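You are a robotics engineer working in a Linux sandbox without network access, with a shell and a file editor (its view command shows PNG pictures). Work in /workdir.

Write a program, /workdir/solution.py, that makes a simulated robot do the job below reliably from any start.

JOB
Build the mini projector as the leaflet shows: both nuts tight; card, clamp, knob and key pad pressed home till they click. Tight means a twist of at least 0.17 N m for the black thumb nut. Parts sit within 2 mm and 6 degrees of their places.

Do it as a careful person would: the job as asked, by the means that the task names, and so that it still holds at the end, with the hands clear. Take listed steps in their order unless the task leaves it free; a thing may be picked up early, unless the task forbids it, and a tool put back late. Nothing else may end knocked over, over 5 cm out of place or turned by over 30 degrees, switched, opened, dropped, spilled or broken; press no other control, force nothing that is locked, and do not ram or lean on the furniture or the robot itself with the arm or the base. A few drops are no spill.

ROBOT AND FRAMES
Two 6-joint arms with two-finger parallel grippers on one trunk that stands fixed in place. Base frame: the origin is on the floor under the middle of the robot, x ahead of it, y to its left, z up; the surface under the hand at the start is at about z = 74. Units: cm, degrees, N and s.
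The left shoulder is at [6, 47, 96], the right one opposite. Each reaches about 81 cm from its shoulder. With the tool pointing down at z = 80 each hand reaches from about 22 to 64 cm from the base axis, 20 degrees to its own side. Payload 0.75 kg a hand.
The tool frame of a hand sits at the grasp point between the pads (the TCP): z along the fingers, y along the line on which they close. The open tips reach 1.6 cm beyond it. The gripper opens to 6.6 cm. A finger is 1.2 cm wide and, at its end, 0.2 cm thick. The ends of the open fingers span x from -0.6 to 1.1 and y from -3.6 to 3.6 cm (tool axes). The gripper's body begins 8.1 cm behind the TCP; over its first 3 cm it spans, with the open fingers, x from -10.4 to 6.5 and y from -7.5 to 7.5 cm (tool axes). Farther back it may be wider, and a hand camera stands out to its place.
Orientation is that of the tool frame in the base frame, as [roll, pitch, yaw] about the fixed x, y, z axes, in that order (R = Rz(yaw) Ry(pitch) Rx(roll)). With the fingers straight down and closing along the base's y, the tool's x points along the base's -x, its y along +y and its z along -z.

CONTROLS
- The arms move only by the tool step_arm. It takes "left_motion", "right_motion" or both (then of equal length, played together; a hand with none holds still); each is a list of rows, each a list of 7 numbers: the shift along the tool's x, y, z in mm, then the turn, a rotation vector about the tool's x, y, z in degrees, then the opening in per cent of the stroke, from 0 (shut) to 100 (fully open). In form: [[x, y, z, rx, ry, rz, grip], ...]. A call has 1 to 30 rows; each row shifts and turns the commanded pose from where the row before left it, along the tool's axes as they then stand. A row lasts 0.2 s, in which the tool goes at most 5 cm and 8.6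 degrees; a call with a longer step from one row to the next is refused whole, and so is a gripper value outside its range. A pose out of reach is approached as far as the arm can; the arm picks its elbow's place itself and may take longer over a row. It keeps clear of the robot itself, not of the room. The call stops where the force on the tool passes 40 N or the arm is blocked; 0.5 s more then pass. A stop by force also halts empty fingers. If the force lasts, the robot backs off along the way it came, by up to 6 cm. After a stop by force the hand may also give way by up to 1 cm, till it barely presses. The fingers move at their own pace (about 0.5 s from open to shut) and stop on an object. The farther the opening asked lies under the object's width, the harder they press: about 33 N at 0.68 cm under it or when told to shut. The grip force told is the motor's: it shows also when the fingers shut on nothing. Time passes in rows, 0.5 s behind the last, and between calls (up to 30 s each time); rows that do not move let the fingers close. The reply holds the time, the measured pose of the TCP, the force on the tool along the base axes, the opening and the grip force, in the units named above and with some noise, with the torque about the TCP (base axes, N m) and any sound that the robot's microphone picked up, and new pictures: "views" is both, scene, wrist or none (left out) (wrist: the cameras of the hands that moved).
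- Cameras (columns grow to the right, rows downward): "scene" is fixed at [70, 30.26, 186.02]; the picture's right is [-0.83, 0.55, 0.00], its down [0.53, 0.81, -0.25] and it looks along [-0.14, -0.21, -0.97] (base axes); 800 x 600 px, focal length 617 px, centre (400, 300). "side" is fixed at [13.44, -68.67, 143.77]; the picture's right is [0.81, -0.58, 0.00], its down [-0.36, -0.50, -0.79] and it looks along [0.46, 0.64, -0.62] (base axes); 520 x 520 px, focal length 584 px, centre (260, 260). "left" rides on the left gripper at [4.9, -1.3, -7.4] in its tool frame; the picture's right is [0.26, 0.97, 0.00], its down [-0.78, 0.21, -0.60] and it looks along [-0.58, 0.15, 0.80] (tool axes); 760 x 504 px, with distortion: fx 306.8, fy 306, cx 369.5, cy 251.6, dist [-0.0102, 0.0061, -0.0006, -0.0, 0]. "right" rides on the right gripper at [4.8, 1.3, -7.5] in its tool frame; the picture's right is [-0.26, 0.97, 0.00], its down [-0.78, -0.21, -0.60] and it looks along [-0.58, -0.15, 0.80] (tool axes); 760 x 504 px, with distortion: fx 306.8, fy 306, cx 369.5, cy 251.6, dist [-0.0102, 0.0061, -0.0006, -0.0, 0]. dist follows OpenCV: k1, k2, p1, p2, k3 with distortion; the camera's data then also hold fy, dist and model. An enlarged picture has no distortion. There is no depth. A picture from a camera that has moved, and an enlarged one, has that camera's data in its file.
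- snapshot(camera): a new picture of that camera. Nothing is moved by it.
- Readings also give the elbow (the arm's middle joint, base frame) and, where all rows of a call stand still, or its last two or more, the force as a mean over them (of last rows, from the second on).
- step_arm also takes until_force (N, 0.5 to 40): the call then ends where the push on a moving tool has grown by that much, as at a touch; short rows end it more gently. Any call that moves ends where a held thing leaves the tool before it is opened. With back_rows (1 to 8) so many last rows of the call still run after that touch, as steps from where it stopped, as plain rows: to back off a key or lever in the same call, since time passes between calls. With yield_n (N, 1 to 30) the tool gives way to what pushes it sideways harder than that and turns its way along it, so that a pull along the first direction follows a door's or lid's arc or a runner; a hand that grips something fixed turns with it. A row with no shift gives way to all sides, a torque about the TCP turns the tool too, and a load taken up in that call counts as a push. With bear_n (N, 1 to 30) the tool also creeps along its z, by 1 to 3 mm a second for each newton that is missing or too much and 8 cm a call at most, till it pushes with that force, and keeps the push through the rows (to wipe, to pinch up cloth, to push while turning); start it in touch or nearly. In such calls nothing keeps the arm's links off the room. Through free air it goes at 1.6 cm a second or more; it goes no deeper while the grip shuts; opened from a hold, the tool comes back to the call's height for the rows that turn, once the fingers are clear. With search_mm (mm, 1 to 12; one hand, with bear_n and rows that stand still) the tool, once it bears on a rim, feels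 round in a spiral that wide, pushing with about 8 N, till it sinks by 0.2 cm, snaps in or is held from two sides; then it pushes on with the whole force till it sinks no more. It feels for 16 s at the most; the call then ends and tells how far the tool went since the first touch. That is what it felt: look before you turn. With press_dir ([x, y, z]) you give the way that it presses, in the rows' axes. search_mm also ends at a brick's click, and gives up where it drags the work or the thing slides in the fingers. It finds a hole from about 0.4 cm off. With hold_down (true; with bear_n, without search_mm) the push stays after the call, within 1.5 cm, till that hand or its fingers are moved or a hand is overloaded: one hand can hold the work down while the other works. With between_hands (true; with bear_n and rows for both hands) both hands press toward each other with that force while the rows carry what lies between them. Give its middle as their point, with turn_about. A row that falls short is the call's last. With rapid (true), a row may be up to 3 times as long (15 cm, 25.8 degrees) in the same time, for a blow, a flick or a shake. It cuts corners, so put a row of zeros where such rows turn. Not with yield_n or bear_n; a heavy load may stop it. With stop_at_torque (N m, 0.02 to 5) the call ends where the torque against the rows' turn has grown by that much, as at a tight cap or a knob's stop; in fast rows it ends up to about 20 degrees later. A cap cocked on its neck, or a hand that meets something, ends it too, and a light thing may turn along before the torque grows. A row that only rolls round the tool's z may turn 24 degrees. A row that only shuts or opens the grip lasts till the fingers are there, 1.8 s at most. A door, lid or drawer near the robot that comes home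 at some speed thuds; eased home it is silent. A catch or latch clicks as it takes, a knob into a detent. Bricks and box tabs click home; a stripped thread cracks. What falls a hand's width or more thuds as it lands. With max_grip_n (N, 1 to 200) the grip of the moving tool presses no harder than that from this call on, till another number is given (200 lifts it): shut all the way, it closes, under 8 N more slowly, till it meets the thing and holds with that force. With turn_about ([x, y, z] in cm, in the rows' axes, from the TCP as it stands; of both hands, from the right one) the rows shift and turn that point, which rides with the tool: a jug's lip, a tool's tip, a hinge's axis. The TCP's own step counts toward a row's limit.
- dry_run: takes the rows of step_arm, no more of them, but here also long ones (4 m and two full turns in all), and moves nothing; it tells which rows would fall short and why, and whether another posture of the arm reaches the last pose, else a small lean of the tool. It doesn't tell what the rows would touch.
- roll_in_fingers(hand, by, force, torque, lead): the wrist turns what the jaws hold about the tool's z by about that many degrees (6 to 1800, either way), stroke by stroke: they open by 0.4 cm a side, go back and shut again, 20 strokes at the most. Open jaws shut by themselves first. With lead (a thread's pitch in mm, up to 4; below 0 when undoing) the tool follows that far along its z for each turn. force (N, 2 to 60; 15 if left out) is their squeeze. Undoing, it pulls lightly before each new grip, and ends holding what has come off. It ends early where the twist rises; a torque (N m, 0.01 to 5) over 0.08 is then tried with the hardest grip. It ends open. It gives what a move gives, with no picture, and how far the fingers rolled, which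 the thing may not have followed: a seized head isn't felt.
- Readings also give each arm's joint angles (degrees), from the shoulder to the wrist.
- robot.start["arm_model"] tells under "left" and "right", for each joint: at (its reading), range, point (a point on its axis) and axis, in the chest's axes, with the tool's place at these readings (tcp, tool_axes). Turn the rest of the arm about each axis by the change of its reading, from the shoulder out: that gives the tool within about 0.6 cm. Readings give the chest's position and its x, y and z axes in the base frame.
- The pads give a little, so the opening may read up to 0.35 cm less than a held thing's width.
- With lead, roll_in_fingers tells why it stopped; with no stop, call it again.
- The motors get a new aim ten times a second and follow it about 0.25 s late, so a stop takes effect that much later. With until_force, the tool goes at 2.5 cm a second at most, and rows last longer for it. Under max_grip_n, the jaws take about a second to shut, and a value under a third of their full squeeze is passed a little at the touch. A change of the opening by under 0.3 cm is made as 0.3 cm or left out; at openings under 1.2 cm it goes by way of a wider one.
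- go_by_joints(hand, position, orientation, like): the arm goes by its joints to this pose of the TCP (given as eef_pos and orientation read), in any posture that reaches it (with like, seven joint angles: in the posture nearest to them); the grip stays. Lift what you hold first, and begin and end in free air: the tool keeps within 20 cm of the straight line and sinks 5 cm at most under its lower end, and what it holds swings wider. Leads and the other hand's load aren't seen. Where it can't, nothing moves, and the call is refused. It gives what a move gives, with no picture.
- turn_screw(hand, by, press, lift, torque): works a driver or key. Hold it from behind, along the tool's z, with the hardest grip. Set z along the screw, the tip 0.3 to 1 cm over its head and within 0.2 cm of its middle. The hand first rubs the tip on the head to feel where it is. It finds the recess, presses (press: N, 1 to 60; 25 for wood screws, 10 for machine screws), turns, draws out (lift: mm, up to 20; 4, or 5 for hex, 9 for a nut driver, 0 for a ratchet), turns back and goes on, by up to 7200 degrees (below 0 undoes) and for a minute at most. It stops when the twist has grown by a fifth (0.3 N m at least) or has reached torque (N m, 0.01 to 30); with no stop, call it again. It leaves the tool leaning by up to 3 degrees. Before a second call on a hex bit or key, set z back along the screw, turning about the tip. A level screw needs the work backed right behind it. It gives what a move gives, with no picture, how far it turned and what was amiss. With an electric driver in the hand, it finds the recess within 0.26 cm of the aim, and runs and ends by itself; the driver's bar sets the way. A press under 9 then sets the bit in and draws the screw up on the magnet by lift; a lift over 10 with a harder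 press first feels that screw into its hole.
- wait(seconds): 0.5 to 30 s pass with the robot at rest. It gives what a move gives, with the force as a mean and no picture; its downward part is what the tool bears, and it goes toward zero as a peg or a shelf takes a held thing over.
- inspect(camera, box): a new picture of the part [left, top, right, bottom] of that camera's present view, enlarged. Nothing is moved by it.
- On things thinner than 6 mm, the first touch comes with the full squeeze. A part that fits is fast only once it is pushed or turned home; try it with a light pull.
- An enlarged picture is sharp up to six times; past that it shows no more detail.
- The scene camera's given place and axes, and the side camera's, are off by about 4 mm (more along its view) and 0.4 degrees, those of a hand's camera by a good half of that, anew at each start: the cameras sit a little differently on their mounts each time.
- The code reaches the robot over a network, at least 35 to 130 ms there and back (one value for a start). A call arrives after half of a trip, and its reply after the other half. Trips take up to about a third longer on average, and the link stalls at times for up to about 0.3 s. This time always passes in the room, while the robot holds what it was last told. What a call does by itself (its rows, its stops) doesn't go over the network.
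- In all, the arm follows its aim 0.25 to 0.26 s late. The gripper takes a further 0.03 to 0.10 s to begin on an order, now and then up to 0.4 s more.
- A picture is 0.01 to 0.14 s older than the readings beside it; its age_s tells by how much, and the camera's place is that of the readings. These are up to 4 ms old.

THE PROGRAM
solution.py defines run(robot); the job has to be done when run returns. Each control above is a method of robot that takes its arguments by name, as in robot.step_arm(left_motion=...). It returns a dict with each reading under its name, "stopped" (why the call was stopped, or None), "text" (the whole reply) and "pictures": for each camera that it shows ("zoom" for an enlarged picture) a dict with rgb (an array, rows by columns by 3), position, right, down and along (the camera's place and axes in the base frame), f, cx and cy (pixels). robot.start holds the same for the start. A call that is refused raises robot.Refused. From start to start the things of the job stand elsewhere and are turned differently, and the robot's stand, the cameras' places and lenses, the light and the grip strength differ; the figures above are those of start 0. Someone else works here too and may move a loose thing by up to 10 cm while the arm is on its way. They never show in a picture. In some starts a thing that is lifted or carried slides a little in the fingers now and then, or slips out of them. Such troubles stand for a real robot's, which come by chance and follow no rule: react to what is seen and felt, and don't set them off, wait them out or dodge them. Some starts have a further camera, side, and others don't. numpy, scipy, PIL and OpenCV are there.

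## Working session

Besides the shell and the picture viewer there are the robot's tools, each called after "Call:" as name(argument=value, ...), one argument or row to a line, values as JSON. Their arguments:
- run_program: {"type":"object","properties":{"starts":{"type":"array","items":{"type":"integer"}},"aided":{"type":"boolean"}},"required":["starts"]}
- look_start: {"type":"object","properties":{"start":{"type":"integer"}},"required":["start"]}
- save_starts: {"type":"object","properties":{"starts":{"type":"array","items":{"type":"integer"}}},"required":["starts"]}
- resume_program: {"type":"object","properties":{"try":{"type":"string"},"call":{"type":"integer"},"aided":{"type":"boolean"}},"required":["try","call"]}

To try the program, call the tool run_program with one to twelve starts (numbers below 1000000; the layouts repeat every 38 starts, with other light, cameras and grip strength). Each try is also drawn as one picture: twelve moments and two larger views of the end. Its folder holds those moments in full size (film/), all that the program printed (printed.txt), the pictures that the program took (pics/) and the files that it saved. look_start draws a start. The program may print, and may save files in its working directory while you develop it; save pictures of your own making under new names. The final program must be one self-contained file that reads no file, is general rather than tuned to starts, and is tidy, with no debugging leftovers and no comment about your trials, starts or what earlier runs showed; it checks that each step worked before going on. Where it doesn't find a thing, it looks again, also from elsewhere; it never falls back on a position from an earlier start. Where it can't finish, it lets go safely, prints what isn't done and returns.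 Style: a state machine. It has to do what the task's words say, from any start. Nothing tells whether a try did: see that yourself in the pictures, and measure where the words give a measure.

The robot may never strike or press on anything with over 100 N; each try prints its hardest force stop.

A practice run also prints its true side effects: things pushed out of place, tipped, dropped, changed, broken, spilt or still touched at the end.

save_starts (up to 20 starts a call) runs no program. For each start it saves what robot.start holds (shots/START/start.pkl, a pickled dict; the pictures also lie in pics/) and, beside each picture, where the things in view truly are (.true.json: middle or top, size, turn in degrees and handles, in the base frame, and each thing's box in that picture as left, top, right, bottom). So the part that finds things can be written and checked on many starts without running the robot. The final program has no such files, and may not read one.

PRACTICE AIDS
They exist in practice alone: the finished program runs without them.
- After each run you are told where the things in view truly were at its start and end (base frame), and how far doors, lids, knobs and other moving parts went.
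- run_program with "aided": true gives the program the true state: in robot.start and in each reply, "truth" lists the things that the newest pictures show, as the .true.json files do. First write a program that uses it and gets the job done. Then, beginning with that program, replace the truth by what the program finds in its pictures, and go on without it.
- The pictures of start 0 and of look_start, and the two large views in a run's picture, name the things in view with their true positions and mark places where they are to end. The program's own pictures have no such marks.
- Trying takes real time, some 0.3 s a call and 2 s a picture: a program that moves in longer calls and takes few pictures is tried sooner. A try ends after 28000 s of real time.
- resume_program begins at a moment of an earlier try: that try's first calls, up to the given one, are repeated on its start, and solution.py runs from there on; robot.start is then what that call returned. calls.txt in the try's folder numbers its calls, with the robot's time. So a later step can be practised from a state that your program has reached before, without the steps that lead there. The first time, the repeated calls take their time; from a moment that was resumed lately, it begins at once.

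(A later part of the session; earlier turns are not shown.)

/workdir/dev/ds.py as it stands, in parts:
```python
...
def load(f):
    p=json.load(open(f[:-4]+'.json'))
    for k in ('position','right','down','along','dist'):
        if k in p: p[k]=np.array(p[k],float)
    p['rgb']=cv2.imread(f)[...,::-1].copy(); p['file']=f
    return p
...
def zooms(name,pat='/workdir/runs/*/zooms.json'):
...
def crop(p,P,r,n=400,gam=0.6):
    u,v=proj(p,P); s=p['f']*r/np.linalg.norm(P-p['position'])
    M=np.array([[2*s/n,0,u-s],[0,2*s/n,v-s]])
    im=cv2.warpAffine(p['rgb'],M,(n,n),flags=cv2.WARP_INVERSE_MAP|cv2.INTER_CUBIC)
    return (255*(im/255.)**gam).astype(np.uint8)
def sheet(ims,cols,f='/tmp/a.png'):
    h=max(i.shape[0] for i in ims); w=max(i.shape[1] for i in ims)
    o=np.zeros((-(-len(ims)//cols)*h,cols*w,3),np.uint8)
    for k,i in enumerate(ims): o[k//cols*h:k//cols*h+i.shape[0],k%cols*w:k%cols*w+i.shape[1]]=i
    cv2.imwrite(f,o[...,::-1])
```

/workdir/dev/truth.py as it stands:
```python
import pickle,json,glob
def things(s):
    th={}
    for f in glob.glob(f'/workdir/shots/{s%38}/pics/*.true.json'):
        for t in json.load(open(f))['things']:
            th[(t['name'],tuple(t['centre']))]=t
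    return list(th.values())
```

View /tmp/a.png

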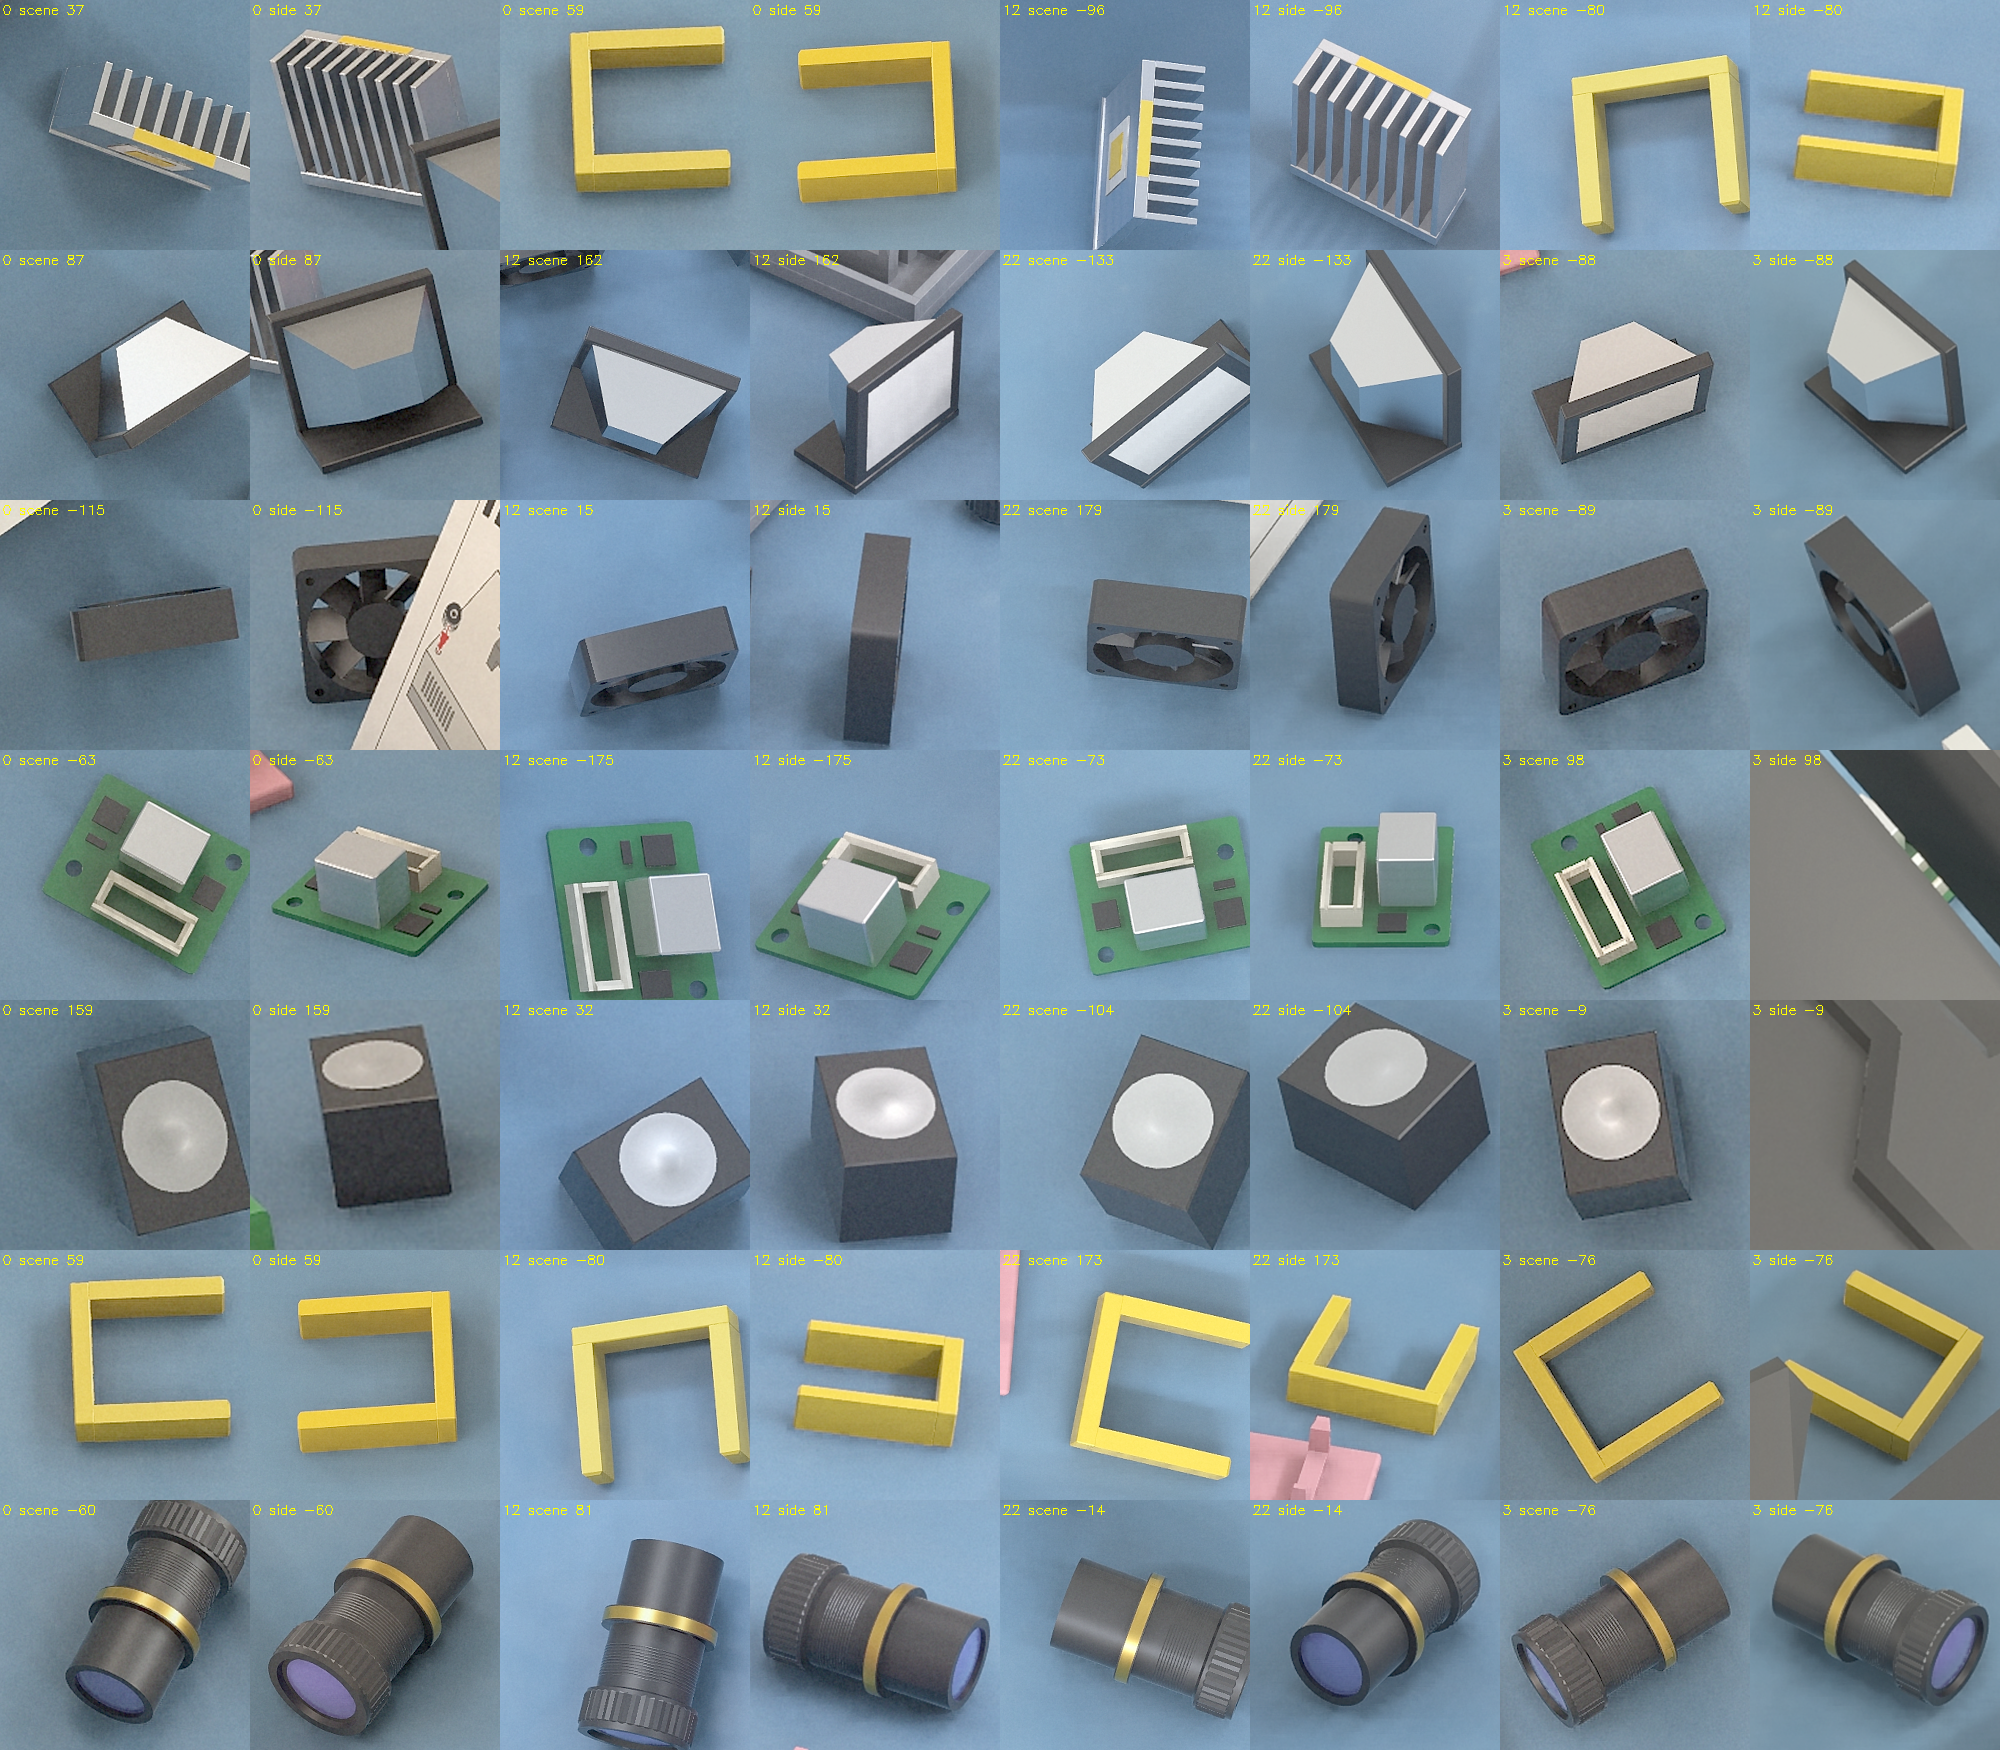

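```bash
cd /workdir/dev; python3 -c "
from ds import *
ims=[]
for s,cam,f,t in zooms('cover'):
    im=crop(load(f),np.array(t['centre']),12,500,0.9); cv2.putText(im,'%d %s %d'%(s,cam,t['yaw']),(2,14),0,0.45,(255,255,0)); ims.append(im)
sheet(ims,4,'/tmp/b.png')
ims=[]
for nm,r in (('card',3),('nut',2),('orange',5),('other',3.5)):
    L=[]
    for s,cam,f,t in zooms(nm):
        if nm=='other' and s not in (0,12): continue
        im=crop(load(f),np.array(t['centre']),r,200); cv2.putText(im,'%d %s %d'%(s,cam,t['yaw']),(2,14),0,0.45,(255,255,0)); L.append(im)
    ims+=L[:(6 if nm!='other' else 22)]
sheet(ims,10)
cv2.imwrite('/tmp/a.png',np.vstack([cv2.imread('/tmp/b.png'),cv2.imread('/tmp/a.png')]))
"
```

```text
(no output)
```

View /tmp/a.png

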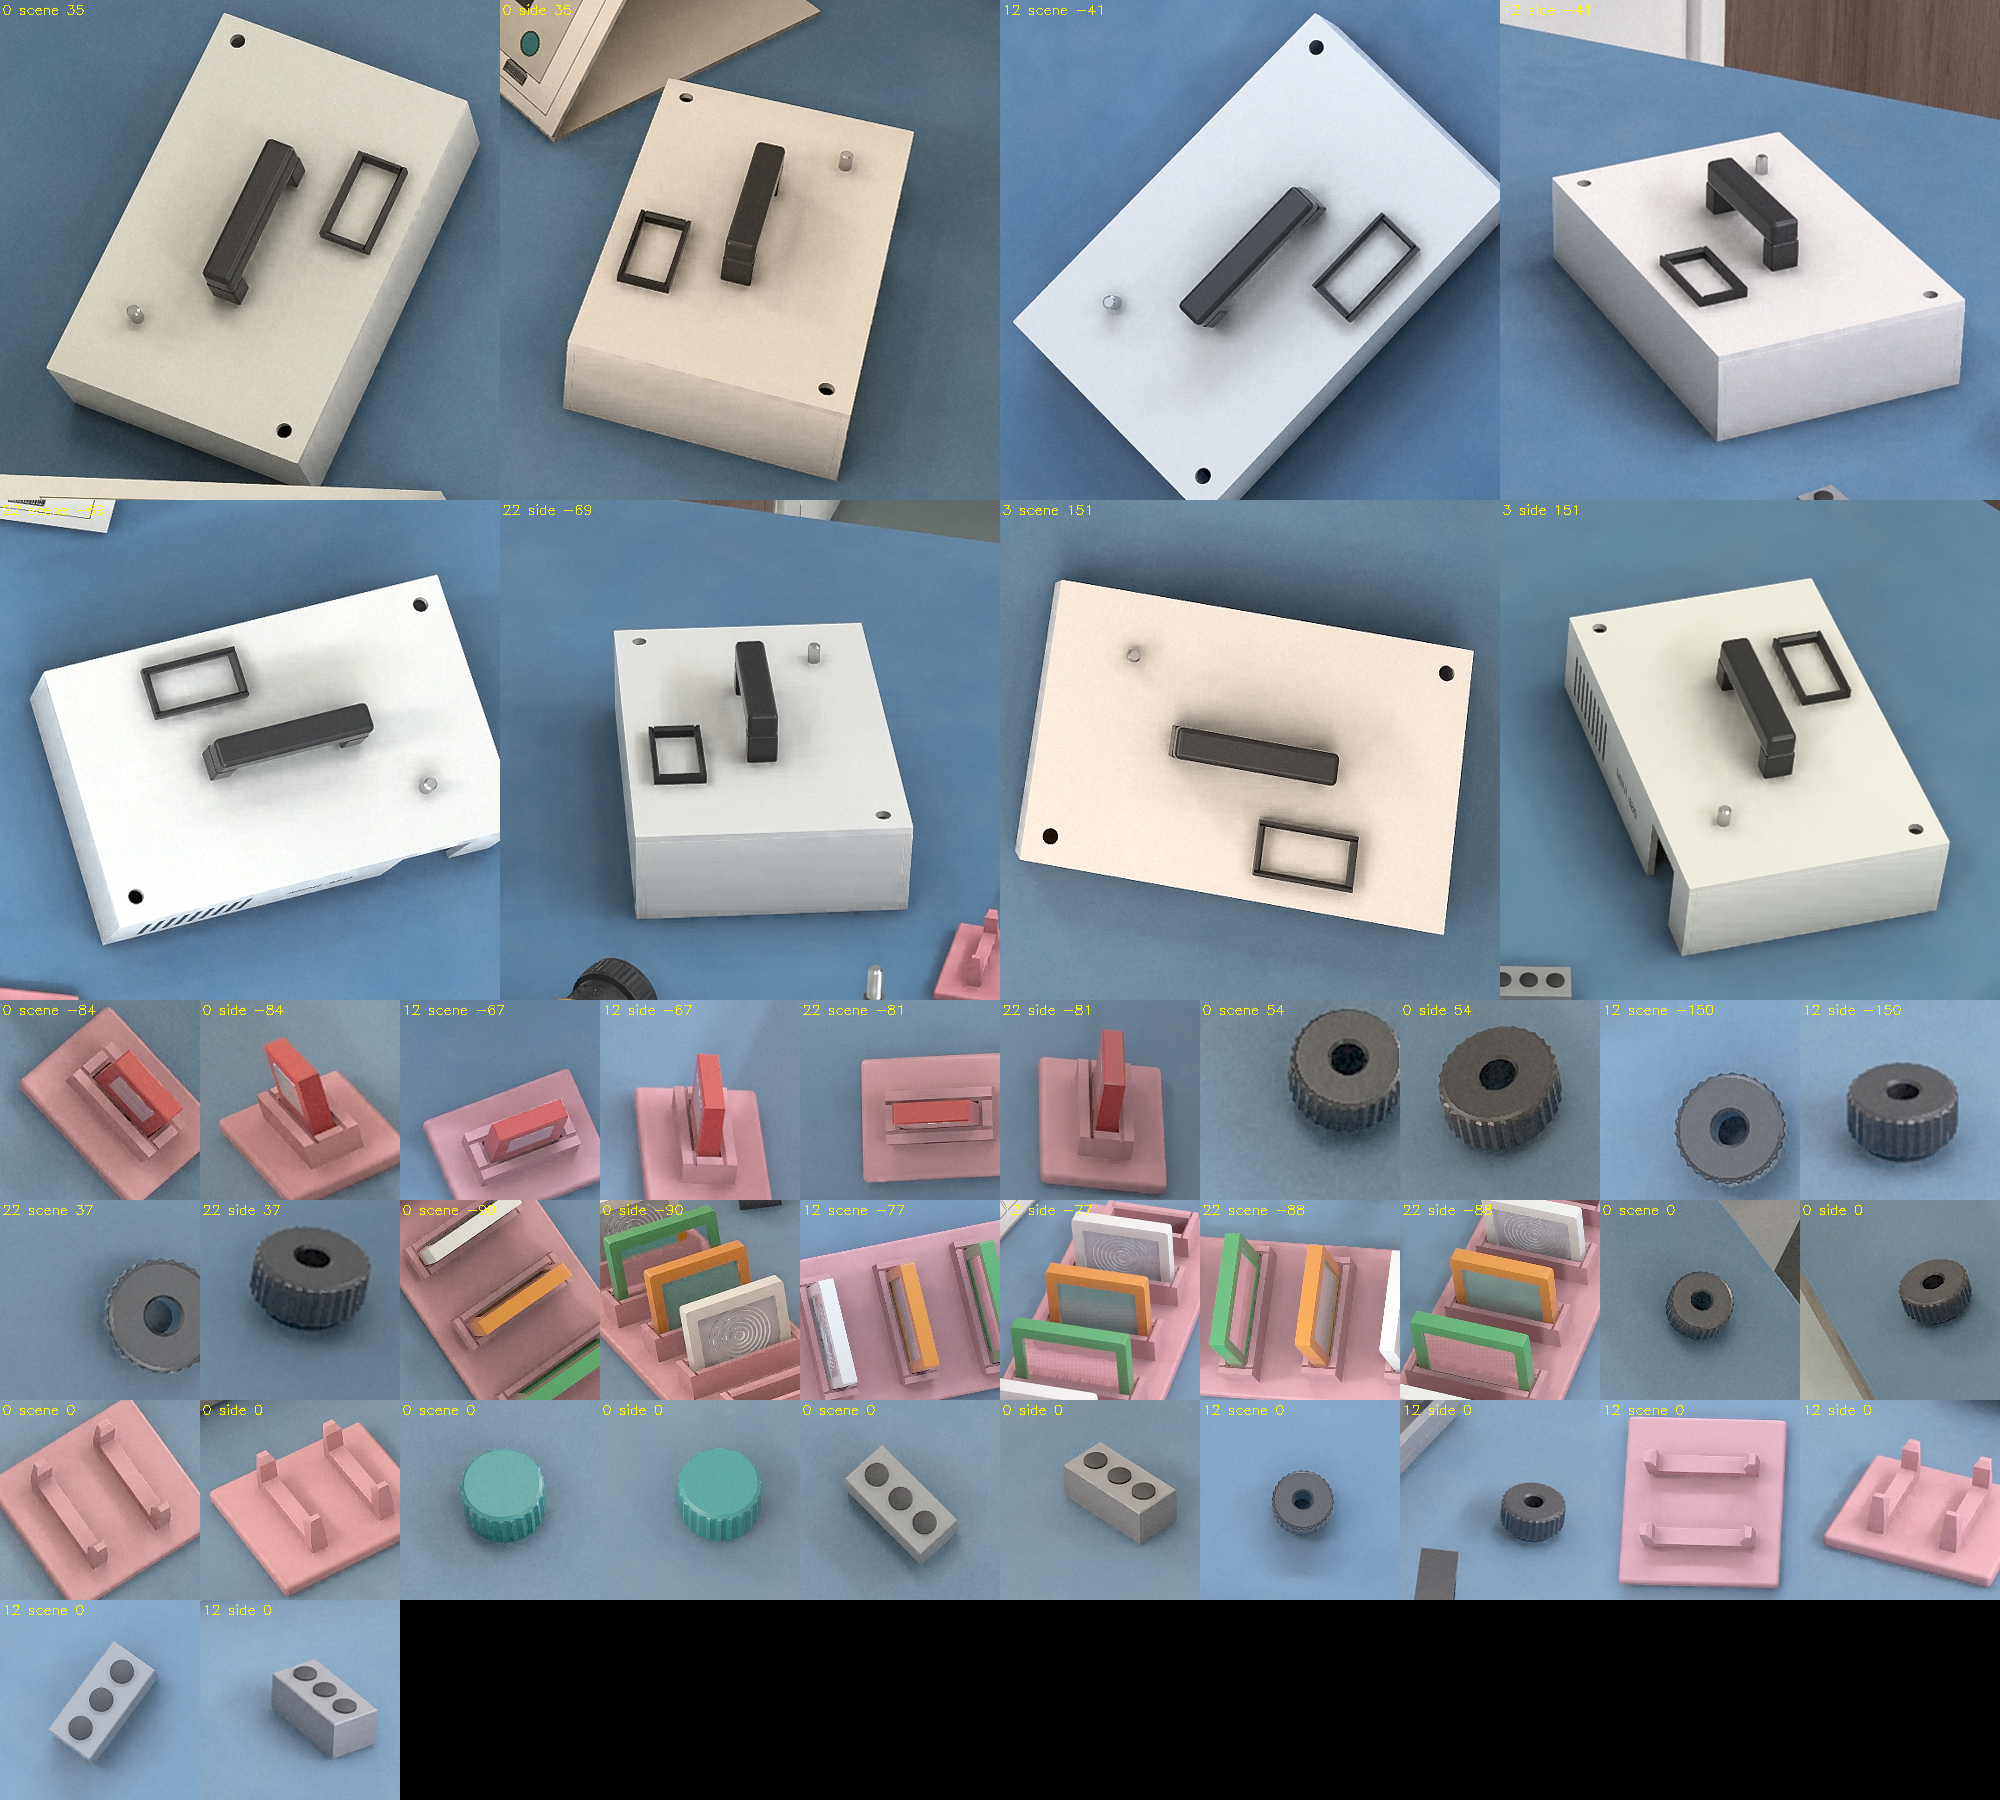

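```bash
cd /workdir && mkdir -p src
cat > src/10_geom.py <<'EOF'
import itertools
import math

import cv2
import numpy as np
from scipy.spatial import ConvexHull
from scipy.spatial.transform import Rotation

TABLE = 74.0
HANDS = ("left", "right")
UP = np.array([0.0, 0.0, 1.0])
DEG = math.pi / 180


# ---------------------------------------------------------------- rigid poses (4 x 4, cm)

def shift(x=0.0, y=0.0, z=0.0):
    T = np.eye(4)
    T[:3, 3] = x, y, z
    return T


def turn(axis, degrees):
    """Rotation about the x (0), y (1) or z (2) axis."""
    c, s = math.cos(degrees * DEG), math.sin(degrees * DEG)
    i, j = (axis + 1) % 3, (axis + 2) % 3
    T = np.eye(4)
    T[i, i] = T[j, j] = c
    T[i, j], T[j, i] = -s, s
    return T


def inv(T):
    out = np.eye(4)
    out[:3, :3] = T[:3, :3].T
    out[:3, 3] = -T[:3, :3].T @ T[:3, 3]
    return out


def apply(T, points):
    return np.asarray(points) @ T[:3, :3].T + T[:3, 3]


def from_twist(v):
    """Pose from a shift (cm) and a rotation vector (radians)."""
    T = np.eye(4)
    T[:3, :3] = cv2.Rodrigues(np.asarray(v[3:6], float))[0]
    T[:3, 3] = v[:3]
    return T


def to_twist(T):
    return np.r_[T[:3, 3], Rotation.from_matrix(T[:3, :3]).as_rotvec()]


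def blend(A, B, t):
    return A @ from_twist(t * to_twist(inv(A) @ B))


def gap(A, B):
    """Distance (cm) and angle (degrees) between two poses."""
    cos = (np.trace(A[:3, :3].T @ B[:3, :3]) - 1) / 2
    return float(np.linalg.norm(A[:3, 3] - B[:3, 3])), math.acos(min(1.0, max(-1.0, cos))) / DEG


def unit(v):
    v = np.asarray(v, float)
    return v / np.maximum(np.linalg.norm(v, axis=-1, keepdims=True), 1e-12)


def wrap(degrees):
    return (degrees + 180.0) % 360.0 - 180.0


def heading(T, axis=0):
    return math.atan2(T[1, axis], T[0, axis]) / DEG


def raised(T, height):
    return shift(z=height) @ T


def tool_down(x, y, z, yaw=0.0, lean=0.0):
    """Tool pose with the fingers down; at yaw 0 the camera side faces the robot."""
    return shift(x, y, z) @ turn(2, yaw) @ turn(1, 180 - lean)


# ---------------------------------------------------------------- arm kinematics

MIRROR = {"left": -1.0, "right": 1.0}
SHOULDER = {"left": np.array([6.0, 47.0, 96.0]), "right": np.array([6.0, -47.0, 96.0])}
ELBOW_AHEAD, ELBOW_UP, FOREARM, HAND_LENGTH = 5.955, 30.0, 30.0, 19.97
UPPER_ARM = math.hypot(ELBOW_AHEAD, ELBOW_UP)
JOINT_LOW = np.array([-175.0, -104.0, 2.0, -175.0, -105.0, -175.0])
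JOINT_HIGH = np.array([175.0, 70.0, 178.0, 175.0, 126.0, 175.0])


def link_frames(hand, q):
    """Frames at the six joints (degrees) and, last, the tool frame."""
    s = MIRROR[hand]
    waist = shift(*SHOULDER[hand]) @ turn(2, s * q[0])
    upper = waist @ turn(1, q[1])
    elbow = upper @ shift(ELBOW_AHEAD, 0, ELBOW_UP) @ turn(1, q[2] - 90)
    fore = elbow @ shift(FOREARM) @ turn(0, s * q[3])
    wrist = fore @ turn(1, q[4])
    palm = wrist @ turn(0, s * q[5])
    return [waist, upper, elbow, fore, wrist, palm, palm @ shift(HAND_LENGTH) @ turn(1, 90)]


def forward(hand, q):
    return link_frames(hand, q)[-1]


def jacobian(hand, q):
    """Tool motion (cm and radians, base axes) for a radian of each joint."""
    frames = link_frames(hand, q)
    s = MIRROR[hand]
    axes = np.array([F[:3, k] * sign for F, k, sign in zip(frames, (2, 1, 1, 0, 1, 0), (s, 1, 1, s, 1, s))])
    levers = frames[-1][:3, 3] - np.array([F[:3, 3] for F in frames[:6]])
    return np.vstack([np.cross(axes, levers).T, axes.T])


def inverse(hand, T):
    """Joint angles with the elbow up and the wrist bent down, or None out of reach."""
    s = MIRROR[hand]
    w = T[:3, 3] - HAND_LENGTH * T[:3, 2] - SHOULDER[hand]
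    level, span = math.hypot(w[0], w[1]), float(np.linalg.norm(w))
    if span >= UPPER_ARM + FOREARM or level < 4:
        return None
    bearing = math.atan2(w[1], w[0]) / DEG
    bend = math.acos((span ** 2 - UPPER_ARM ** 2 - FOREARM ** 2) / (2 * UPPER_ARM * FOREARM)) / DEG
    lift = math.acos((span ** 2 + UPPER_ARM ** 2 - FOREARM ** 2) / (2 * UPPER_ARM * span)) / DEG
    crank = math.atan2(ELBOW_AHEAD, ELBOW_UP) / DEG
    shoulder = 90 - math.atan2(w[2], level) / DEG - lift - crank
    elbow = bend + crank
    M = ((turn(2, bearing) @ turn(1, shoulder + elbow - 90)).T @ T @ turn(1, -90))[:3, :3]
    pitch = math.acos(min(1.0, max(-1.0, M[0, 0]))) / DEG
    twist = math.atan2(M[1, 0], -M[2, 0]) / DEG
    roll = math.atan2(M[0, 1], M[0, 2]) / DEG
    return np.array([s * bearing, shoulder, elbow, s * twist, pitch, s * roll])
EOF
cat > dev/lib.py <<'EOF'
import glob as _g
for _f in sorted(_g.glob('/workdir/src/[0-9]*.py')):
    exec(compile(open(_f).read(),_f,'exec'),globals())
EOF
cat > dev/simple.py <<'EOF'
from lib import *
import pickle
class SArm:
    def __init__(s,robot,hand,log):
        s.r=robot; s.h=hand; s.grip=100; s.log=log; s.cmd=None; s.take(robot.start,'start')
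    def take(s,r,tag):
        s.last=r; T=np.eye(4); T[:3,3]=r[s.h+'_eef_pos']; T[:3,:3]=Rotation.from_euler('xyz',r[s.h+'_orientation'],degrees=True).as_matrix(); s.read=T
        s.log.append(dict(tag=tag,hand=s.h,cmd=None if s.cmd is None else s.cmd.copy(),read=T,r={k:v for k,v in r.items() if k!='pictures'}))
        if r['stopped']: print('STOPPED',tag,r['stopped'])
        return r
    def jump(s,T):
        q=inverse(s.h,T)
        r=s.r.go_by_joints(hand=s.h,position=T[:3,3].tolist(),orientation=Rotation.from_matrix(T[:3,:3]).as_euler('xyz',degrees=True).tolist(),like=np.insert(q,2,0).tolist())
        s.cmd=T.copy(); return s.take(r,'jump')
    def rows(s,Ts,tag='',**k):
        for i in range(0,len(Ts),30):
            rows=[]
            for T in Ts[i:i+30]:
                v=to_twist(inv(s.cmd)@T); rows.append(list(v[:3]*10)+list(v[3:]/DEG)+[s.grip]); s.cmd=T
            r=s.take(s.r.step_arm(**{s.h+'_motion':np.array(rows).tolist()},**k),tag)
        return r
    def line(s,T,step=3.,tag='line',hold=0,**k):
        d,a=gap(s.cmd,T); n=max(1,int(np.ceil(max(d/step,a/7))))
        return s.rows([blend(s.cmd,T,(i+1)/n) for i in range(n)]+[T]*hold,tag,**k)
    def jline(s,T,tag='jline',hold=0):
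        q0,q1=inverse(s.h,s.cmd),inverse(s.h,T)
        for n in range(1,200):
            Ts=[forward(s.h,q0+(q1-q0)*i/n) for i in range(n+1)]
            g=np.array([gap(a,b) for a,b in zip(Ts,Ts[1:])]).max(0)
            if g[0]<4 and g[1]<8.3: break
        return s.rows(Ts[1:]+[Ts[-1]]*hold,tag)
    def pic(s,box,cam=None,tag=''):
        p=s.r.inspect(camera=cam or s.h,box=[int(b) for b in box])['pictures']['zoom']
        s.log.append(dict(tag='pic',what=tag,hand=s.h,cam=cam or s.h,p={k:v for k,v in p.items() if k!='rgb'}))
        return p
def campose(p):
    T=np.eye(4); T[:3,0]=p['right']; T[:3,1]=p['down']; T[:3,2]=p['along']; T[:3,3]=p['position']
    u,_,v=np.linalg.svd(T[:3,:3]); T[:3,:3]=u@v
    return T
def okq(h,T,m=8):
    q=inverse(h,T)
    return q is not None and (q>JOINT_LOW+m).all() and (q<JOINT_HIGH-m).all() and q[4]>20 and q[2]>28
EOF
cd dev; python3 -c "
from simple import *
d=pickle.load(open('/workdir/shots/0/start.pkl','rb'))
np.set_printoptions(precision=3,suppress=True)
for s in range(6):
  d=pickle.load(open(f'/workdir/shots/{s}/start.pkl','rb'))
  for h in HANDS:
    m=d['arm_model'][h]; q=np.delete(m['at'],2); T=forward(h,q)
    print(T[:3,3]-m['tcp']-[0,0,96],np.abs(T[:3,:3].T-m['tool_axes']).max().round(4),inverse(h,T)-q, to_twist(inv(T)@campose(d['pictures'][h])),[d['pictures'][h][k] for k in ('f','cx','cy')])
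"
cd ..; cat > solution.py <<'EOF'
import sys; sys.path.insert(0,'/workdir/dev')
from simple import *
def run(robot):
    log=[]; rng=np.random.default_rng(1)
    ch=[t for t in robot.start['truth'] if 'chassis' in t['name']][0]
    C=shift(ch['centre'][0],ch['centre'][1],74)@turn(2,ch['yaw'])
    A={h:SArm(robot,h,log) for h in HANDS}
    mount={h:inv(A[h].read)@campose(robot.start['pictures'][h]) for h in HANDS}
    park={h:tool_down(20,-MIRROR[h]*68,108,-MIRROR[h]*50) for h in HANDS}
    for h in HANDS: A[h].jump(park[h])
    sc=robot.start['pictures']['scene']; S=campose(sc)
    corners=apply(C,[[x,y,z] for x in(-10.5,10.5) for y in (-7.2,7.2) for z in (0,3)])
    X=apply(inv(S),corners); uv=X[:,:2]/X[:,2:]*sc['f']+[400,300]
    A['left'].pic(np.r_[uv.min(0),uv.max(0)],'scene')
    for h in HANDS:
        a=A[h]; n=0
        near=np.hypot(*(C[:2,3]-SHOULDER[h][:2]))<58
        for it in range(20000):
            close=near and n<16
            tgt=apply(C,[rng.uniform(-6,6),rng.uniform(-3,3),1]) if close else C[:3,3]
            rad=np.degrees(np.arctan2(*(tgt[:2]-SHOULDER[h][:2])[::-1]))
            R=turn(2,rad+rng.uniform(-150,150))@turn(1,180-rng.uniform(-15,15))@turn(0,rng.uniform(-10,10))
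            if close:
                Rc=R@mount[h]; d=Rc[:3,:3]@unit([0,-0.5,1]); T=R.copy(); T[:3,3]=tgt-d*rng.uniform(19,23)-Rc[:3,3]
                if T[2,3]<85.5: continue
            else:
                T=R.copy(); T[:3,3]=[rng.uniform(25,48),-MIRROR[h]*rng.uniform(-5,50),rng.uniform(86,100)]
                X=apply(inv(T@mount[h]),corners); uv=X[:,:2]/X[:,2:]*306+[370,252]
                if X[:,2].min()<5 or uv[:,0].min()<0 or uv[:,0].max()>760 or uv[:,1].min()<-10 or (uv[:,1]-0.2*(uv[:,0]-370)).max()>215: continue
            if not okq(h,T) or T[0,3]>48 or T[0,3]<24: continue
            a.line(raised(a.cmd,max(0,93-a.cmd[2,3]))); a.jline(raised(T,max(0,93-T[2,3]))); a.line(T,hold=2)
            X=apply(inv(a.read@mount[h]),corners); uv=X[:,:2]/X[:,2:]*306+[370,252]
            b=np.clip(np.r_[uv.min(0)-20,uv.max(0)+20],0,[760,504,760,504])
            a.pic(b,tag='whole')
            if close: a.pic([280,40,460,160],tag='detail')
            n+=1
            if n>=(36 if near else 20): break
        a.line(raised(a.cmd,8)); a.jline(park[h])
    pickle.dump(log,open('log.pkl','wb'))
EOF
```

```text
[-0.009  0.007  0.005] 0.0009 [-0.  0. -0.  0.  0.  0.] [ 4.726 -1.412 -7.419 -0.544 -0.418  1.263] [306.8, 369.5, 251.6]
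[-0.011 -0.003 -0.   ] 0.0009 [ 0. -0.  0. -0.  0.  0.] [ 4.683  1.313 -7.507 -0.448 -0.582  1.76 ] [306.8, 369.5, 251.6]
[-0.011  0.004  0.001] 0.0008 [-0.  0.  0.  0. -0. -0.] [ 4.744 -1.166 -7.492 -0.543 -0.418  1.264] [306.8, 369.5, 251.6]
[-0.006  0.003  0.012] 0.0009 [ 0. -0.  0. -0. -0.  0.] [ 4.817  1.257 -7.486 -0.447 -0.583  1.76 ] [306.8, 369.5, 251.6]
[-0.007 -0.006  0.008] 0.0009 [-0. -0.  0.  0.  0.  0.] [ 4.899 -1.324 -7.506 -0.547 -0.42   1.261] [306.8, 369.5, 251.6]
[-0.003 -0.005  0.002] 0.0008 [ 0. -0.  0.  0. -0.  0.] [ 4.752  1.171 -7.477 -0.451 -0.583  1.759] [306.8, 369.5, 251.6]
[-0.003  0.001  0.007] 0.0008 [ 0. -0.  0. -0.  0.  0.] [ 4.874 -1.162 -7.496 -0.543 -0.419  1.263] [306.8, 369.5, 251.6]
[-0.007 -0.003  0.001] 0.001 [ 0.  0.  0. -0. -0. -0.] [ 4.84   1.205 -7.499 -0.447 -0.584  1.759] [306.8, 369.5, 251.6]
[-0.003  0.005  0.009] 0.0007 [ 0.  0.  0. -0. -0.  0.] [ 4.841 -1.186 -7.477 -0.545 -0.42   1.263] [306.8, 369.5, 251.6]
[-0.005  0.003  0.003] 0.0009 [ 0.  0.  0. -0. -0.  0.] [ 4.825  1.255 -7.496 -0.45  -0.584  1.759] [306.8, 369.5, 251.6]
[-0.005 -0.001  0.011] 0.0008 [-0. -0.  0. -0. -0. -0.] [ 4.743 -1.188 -7.519 -0.544 -0.419  1.264] [306.8, 369.5, 251.6]
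[-0.008  0.002  0.005] 0.001 [ 0.  0.  0.  0. -0.  0.] [ 4.82   1.294 -7.49  -0.449 -0.583  1.76 ] [306.8, 369.5, 251.6]
```

Call:
run_program(
  starts=[1,22,23],
  aided=true,
)

```text
start 1: the program ran to its end; ended at 287 s after 248 calls; force stops 0; side effects: none; picture: runs/006_start1/film.png
truly, at the start (base frame, cm): projector chassis middle [31.9, 19.1, 77.5], turned -86.0 degrees; finned lamp block middle [59.6, 47.8, 76.2], turned 2.0 degrees; reflector funnel middle [32.0, 58.1, 76.2], turned 31.0 degrees; grooved lens plate middle [40.5, 52.4, 76.8], turned -85.0 degrees; orange heat filter middle [41.2, 44.4, 76.8], turned -85.0 degrees; blue picture panel middle [40.2, 56.4, 76.8], turned -85.0 degrees; grooved lens plate middle [41.5, 40.4, 76.8], turned -85.0 degrees; green framed mirror middle [40.9, 48.4, 76.8], turned -85.0 degrees; cooling fan middle [47.4, 19.0, 76.0], turned -84.0 degrees; green main board middle [52.0, 6.2, 75.0], turned -17.0 degrees; speaker middle [47.7, 29.9, 75.1], turned -27.0 degrees; projector lens middle [21.8, 0.9, 75.8], turned 134.0 degrees; white projector cover middle [49.2, -12.0, 77.4], turned 93.0 degrees; red driver card middle [31.5, 40.7, 75.8], turned -101.0 degrees; yellow lens clamp middle [21.0, 16.7, 74.6], turned 89.0 degrees; black thumb nut middle [20.1, 8.7, 74.6], turned -101.0 degrees
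truly, at the end (base frame, cm): projector chassis middle [31.9, 19.1, 77.5], turned -86.0 degrees; finned lamp block middle [59.6, 47.8, 76.2], turned 2.0 degrees; reflector funnel middle [32.0, 58.1, 76.2], turned 31.0 degrees; grooved lens plate middle [40.5, 52.4, 76.8], turned -85.0 degrees; orange heat filter middle [41.2, 44.4, 76.8], turned -85.0 degrees; blue picture panel middle [40.2, 56.4, 76.8], turned -85.0 degrees; grooved lens plate middle [41.5, 40.4, 76.8], turned -85.0 degrees; green framed mirror middle [40.9, 48.4, 76.8], turned -85.0 degrees; cooling fan middle [47.4, 19.0, 76.0], turned -84.0 degrees; green main board middle [52.0, 6.2, 75.0], turned -17.0 degrees; speaker middle [47.7, 29.9, 75.1], turned -27.0 degrees; projector lens middle [21.8, 0.9, 75.8], turned 134.0 degrees; white projector cover middle [49.2, -12.0, 77.4], turned 93.0 degrees; red driver card middle [31.5, 40.7, 75.8], turned -101.0 degrees; yellow lens clamp middle [21.0, 16.7, 74.6], turned 89.0 degrees; black thumb nut middle [20.1, 8.7, 74.6], turned -101.0 degrees

start 22: the program crashed; ended at 44 s after 39 calls; force stops 0; side effects: none; picture: runs/006_start22/film.png
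truly, at the start (base frame, cm): projector chassis middle [36.8, -0.9, 77.5], turned -102.0 degrees; finned lamp block middle [27.3, 34.0, 76.2], turned -180.0 degrees; reflector funnel middle [37.2, 35.8, 76.2], turned -133.0 degrees; grooved lens plate middle [50.7, 34.6, 76.8], turned -88.0 degrees; orange heat filter middle [51.0, 26.6, 76.8], turned -88.0 degrees; blue picture panel middle [50.6, 38.6, 76.8], turned -88.0 degrees; grooved lens plate middle [51.1, 22.6, 76.8], turned -88.0 degrees; green framed mirror middle [50.8, 30.6, 76.8], turned -88.0 degrees; cooling fan middle [57.9, -5.1, 76.0], turned 179.0 degrees; green main board middle [50.8, 5.2, 75.0], turned -73.0 degrees; speaker middle [59.5, 26.0, 75.1], turned -104.0 degrees; projector lens middle [52.1, -9.5, 75.8], turned -14.0 degrees; white projector cover middle [50.7, -31.5, 77.4], turned -69.0 degrees; red driver card middle [23.3, 8.6, 75.8], turned -81.0 degrees; yellow lens clamp middle [33.8, -28.5, 74.6], turned 173.0 degrees; black thumb nut middle [23.8, -22.0, 74.6], turned 37.0 degrees
truly, at the end (base frame, cm): projector chassis middle [36.8, -0.9, 77.5], turned -102.0 degrees; finned lamp block middle [27.3, 34.0, 76.2], turned -180.0 degrees; reflector funnel middle [37.2, 35.8, 76.2], turned -133.0 degrees; grooved lens plate middle [50.7, 34.6, 76.8], turned -88.0 degrees; orange heat filter middle [51.0, 26.6, 76.8], turned -88.0 degrees; blue picture panel middle [50.6, 38.6, 76.8], turned -88.0 degrees; grooved lens plate middle [51.1, 22.6, 76.8], turned -88.0 degrees; green framed mirror middle [50.8, 30.6, 76.8], turned -88.0 degrees; cooling fan middle [57.9, -5.1, 76.0], turned 179.0 degrees; green main board middle [50.8, 5.2, 75.0], turned -73.0 degrees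; speaker middle [59.5, 26.0, 75.1], turned -104.0 degrees; projector lens middle [52.1, -9.5, 75.8], turned -14.0 degrees; white projector cover middle [50.7, -31.5, 77.4], turned -69.0 degrees; red driver card middle [23.3, 8.6, 75.8], turned -81.0 degrees; yellow lens clamp middle [33.8, -28.5, 74.6], turned 173.0 degrees; black thumb nut middle [23.8, -22.0, 74.6], turned 37.0 degrees
Traceback (most recent call last):
  File "solution.py", line 31, in run
    a.line(raised(a.cmd,max(0,93-a.cmd[2,3]))); a.jline(raised(T,max(0,93-T[2,3]))); a.line(T,hold=2)
                                                ~~~~~~~^^^^^^^^^^^^^^^^^^^^^^^^^^^^
  File "/workdir/dev/simple.py", line 28, in jline
    Ts=[forward(s.h,q0+(q1-q0)*i/n) for i in range(n+1)]
                        ~~^~~
TypeError: unsupported operand type(s) for -: 'NoneType' and 'float'

start 23: the program crashed; ended at 15 s after 9 calls; force stops 0; side effects: none; picture: runs/006_start23/film.png
truly, at the start (base frame, cm): projector chassis middle [27.5, 6.3, 77.5], turned -63.0 degrees; finned lamp block middle [50.7, 21.9, 76.2], turned -33.0 degrees; reflector funnel middle [31.6, 51.8, 76.2], turned 28.0 degrees; grooved lens plate middle [39.5, 39.1, 76.8], turned -88.0 degrees; orange heat filter middle [39.8, 31.1, 76.8], turned -88.0 degrees; blue picture panel middle [39.4, 43.1, 76.8], turned -88.0 degrees; grooved lens plate middle [39.9, 27.1, 76.8], turned -88.0 degrees; green framed mirror middle [39.7, 35.1, 76.8], turned -88.0 degrees; cooling fan middle [56.0, 33.6, 76.0], turned 141.0 degrees; green main board middle [44.3, 5.0, 75.0], turned -97.0 degrees; speaker middle [47.0, 48.1, 75.1], turned 4.0 degrees; projector lens middle [23.0, -25.8, 75.8], turned -167.0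 degrees; white projector cover middle [44.5, -27.7, 77.4], turned 176.0 degrees; red driver card middle [22.9, 31.4, 75.8], turned -113.0 degrees; yellow lens clamp middle [20.3, -12.7, 74.6], turned -29.0 degrees; black thumb nut middle [30.8, -23.0, 74.6], turned -40.0 degrees
truly, at the end (base frame, cm): projector chassis middle [27.5, 6.3, 77.5], turned -63.0 degrees; finned lamp block middle [50.7, 21.9, 76.2], turned -33.0 degrees; reflector funnel middle [31.6, 51.8, 76.2], turned 28.0 degrees; grooved lens plate middle [39.5, 39.1, 76.8], turned -88.0 degrees; orange heat filter middle [39.8, 31.1, 76.8], turned -88.0 degrees; blue picture panel middle [39.4, 43.1, 76.8], turned -88.0 degrees; grooved lens plate middle [39.9, 27.1, 76.8], turned -88.0 degrees; green framed mirror middle [39.7, 35.1, 76.8], turned -88.0 degrees; cooling fan middle [56.0, 33.6, 76.0], turned 141.0 degrees; green main board middle [44.3, 5.0, 75.0], turned -97.0 degrees; speaker middle [47.0, 48.1, 75.1], turned 4.0 degrees; projector lens middle [23.0, -25.8, 75.8], turned -167.0 degrees; white projector cover middle [44.5, -27.7, 77.4], turned 176.0 degrees; red driver card middle [22.9, 31.4, 75.8], turned -113.0 degrees; yellow lens clamp middle [20.3, -12.7, 74.6], turned -29.0 degrees; black thumb nut middle [30.8, -23.0, 74.6], turned -40.0 degrees
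Traceback (most recent call last):
  File "solution.py", line 31, in run
    a.line(raised(a.cmd,max(0,93-a.cmd[2,3]))); a.jline(raised(T,max(0,93-T[2,3]))); a.line(T,hold=2)
                                                ~~~~~~~^^^^^^^^^^^^^^^^^^^^^^^^^^^^
  File "/workdir/dev/simple.py", line 28, in jline
    Ts=[forward(s.h,q0+(q1-q0)*i/n) for i in range(n+1)]
                        ~~^~~
TypeError: unsupported operand type(s) for -: 'NoneType' and 'float'
```

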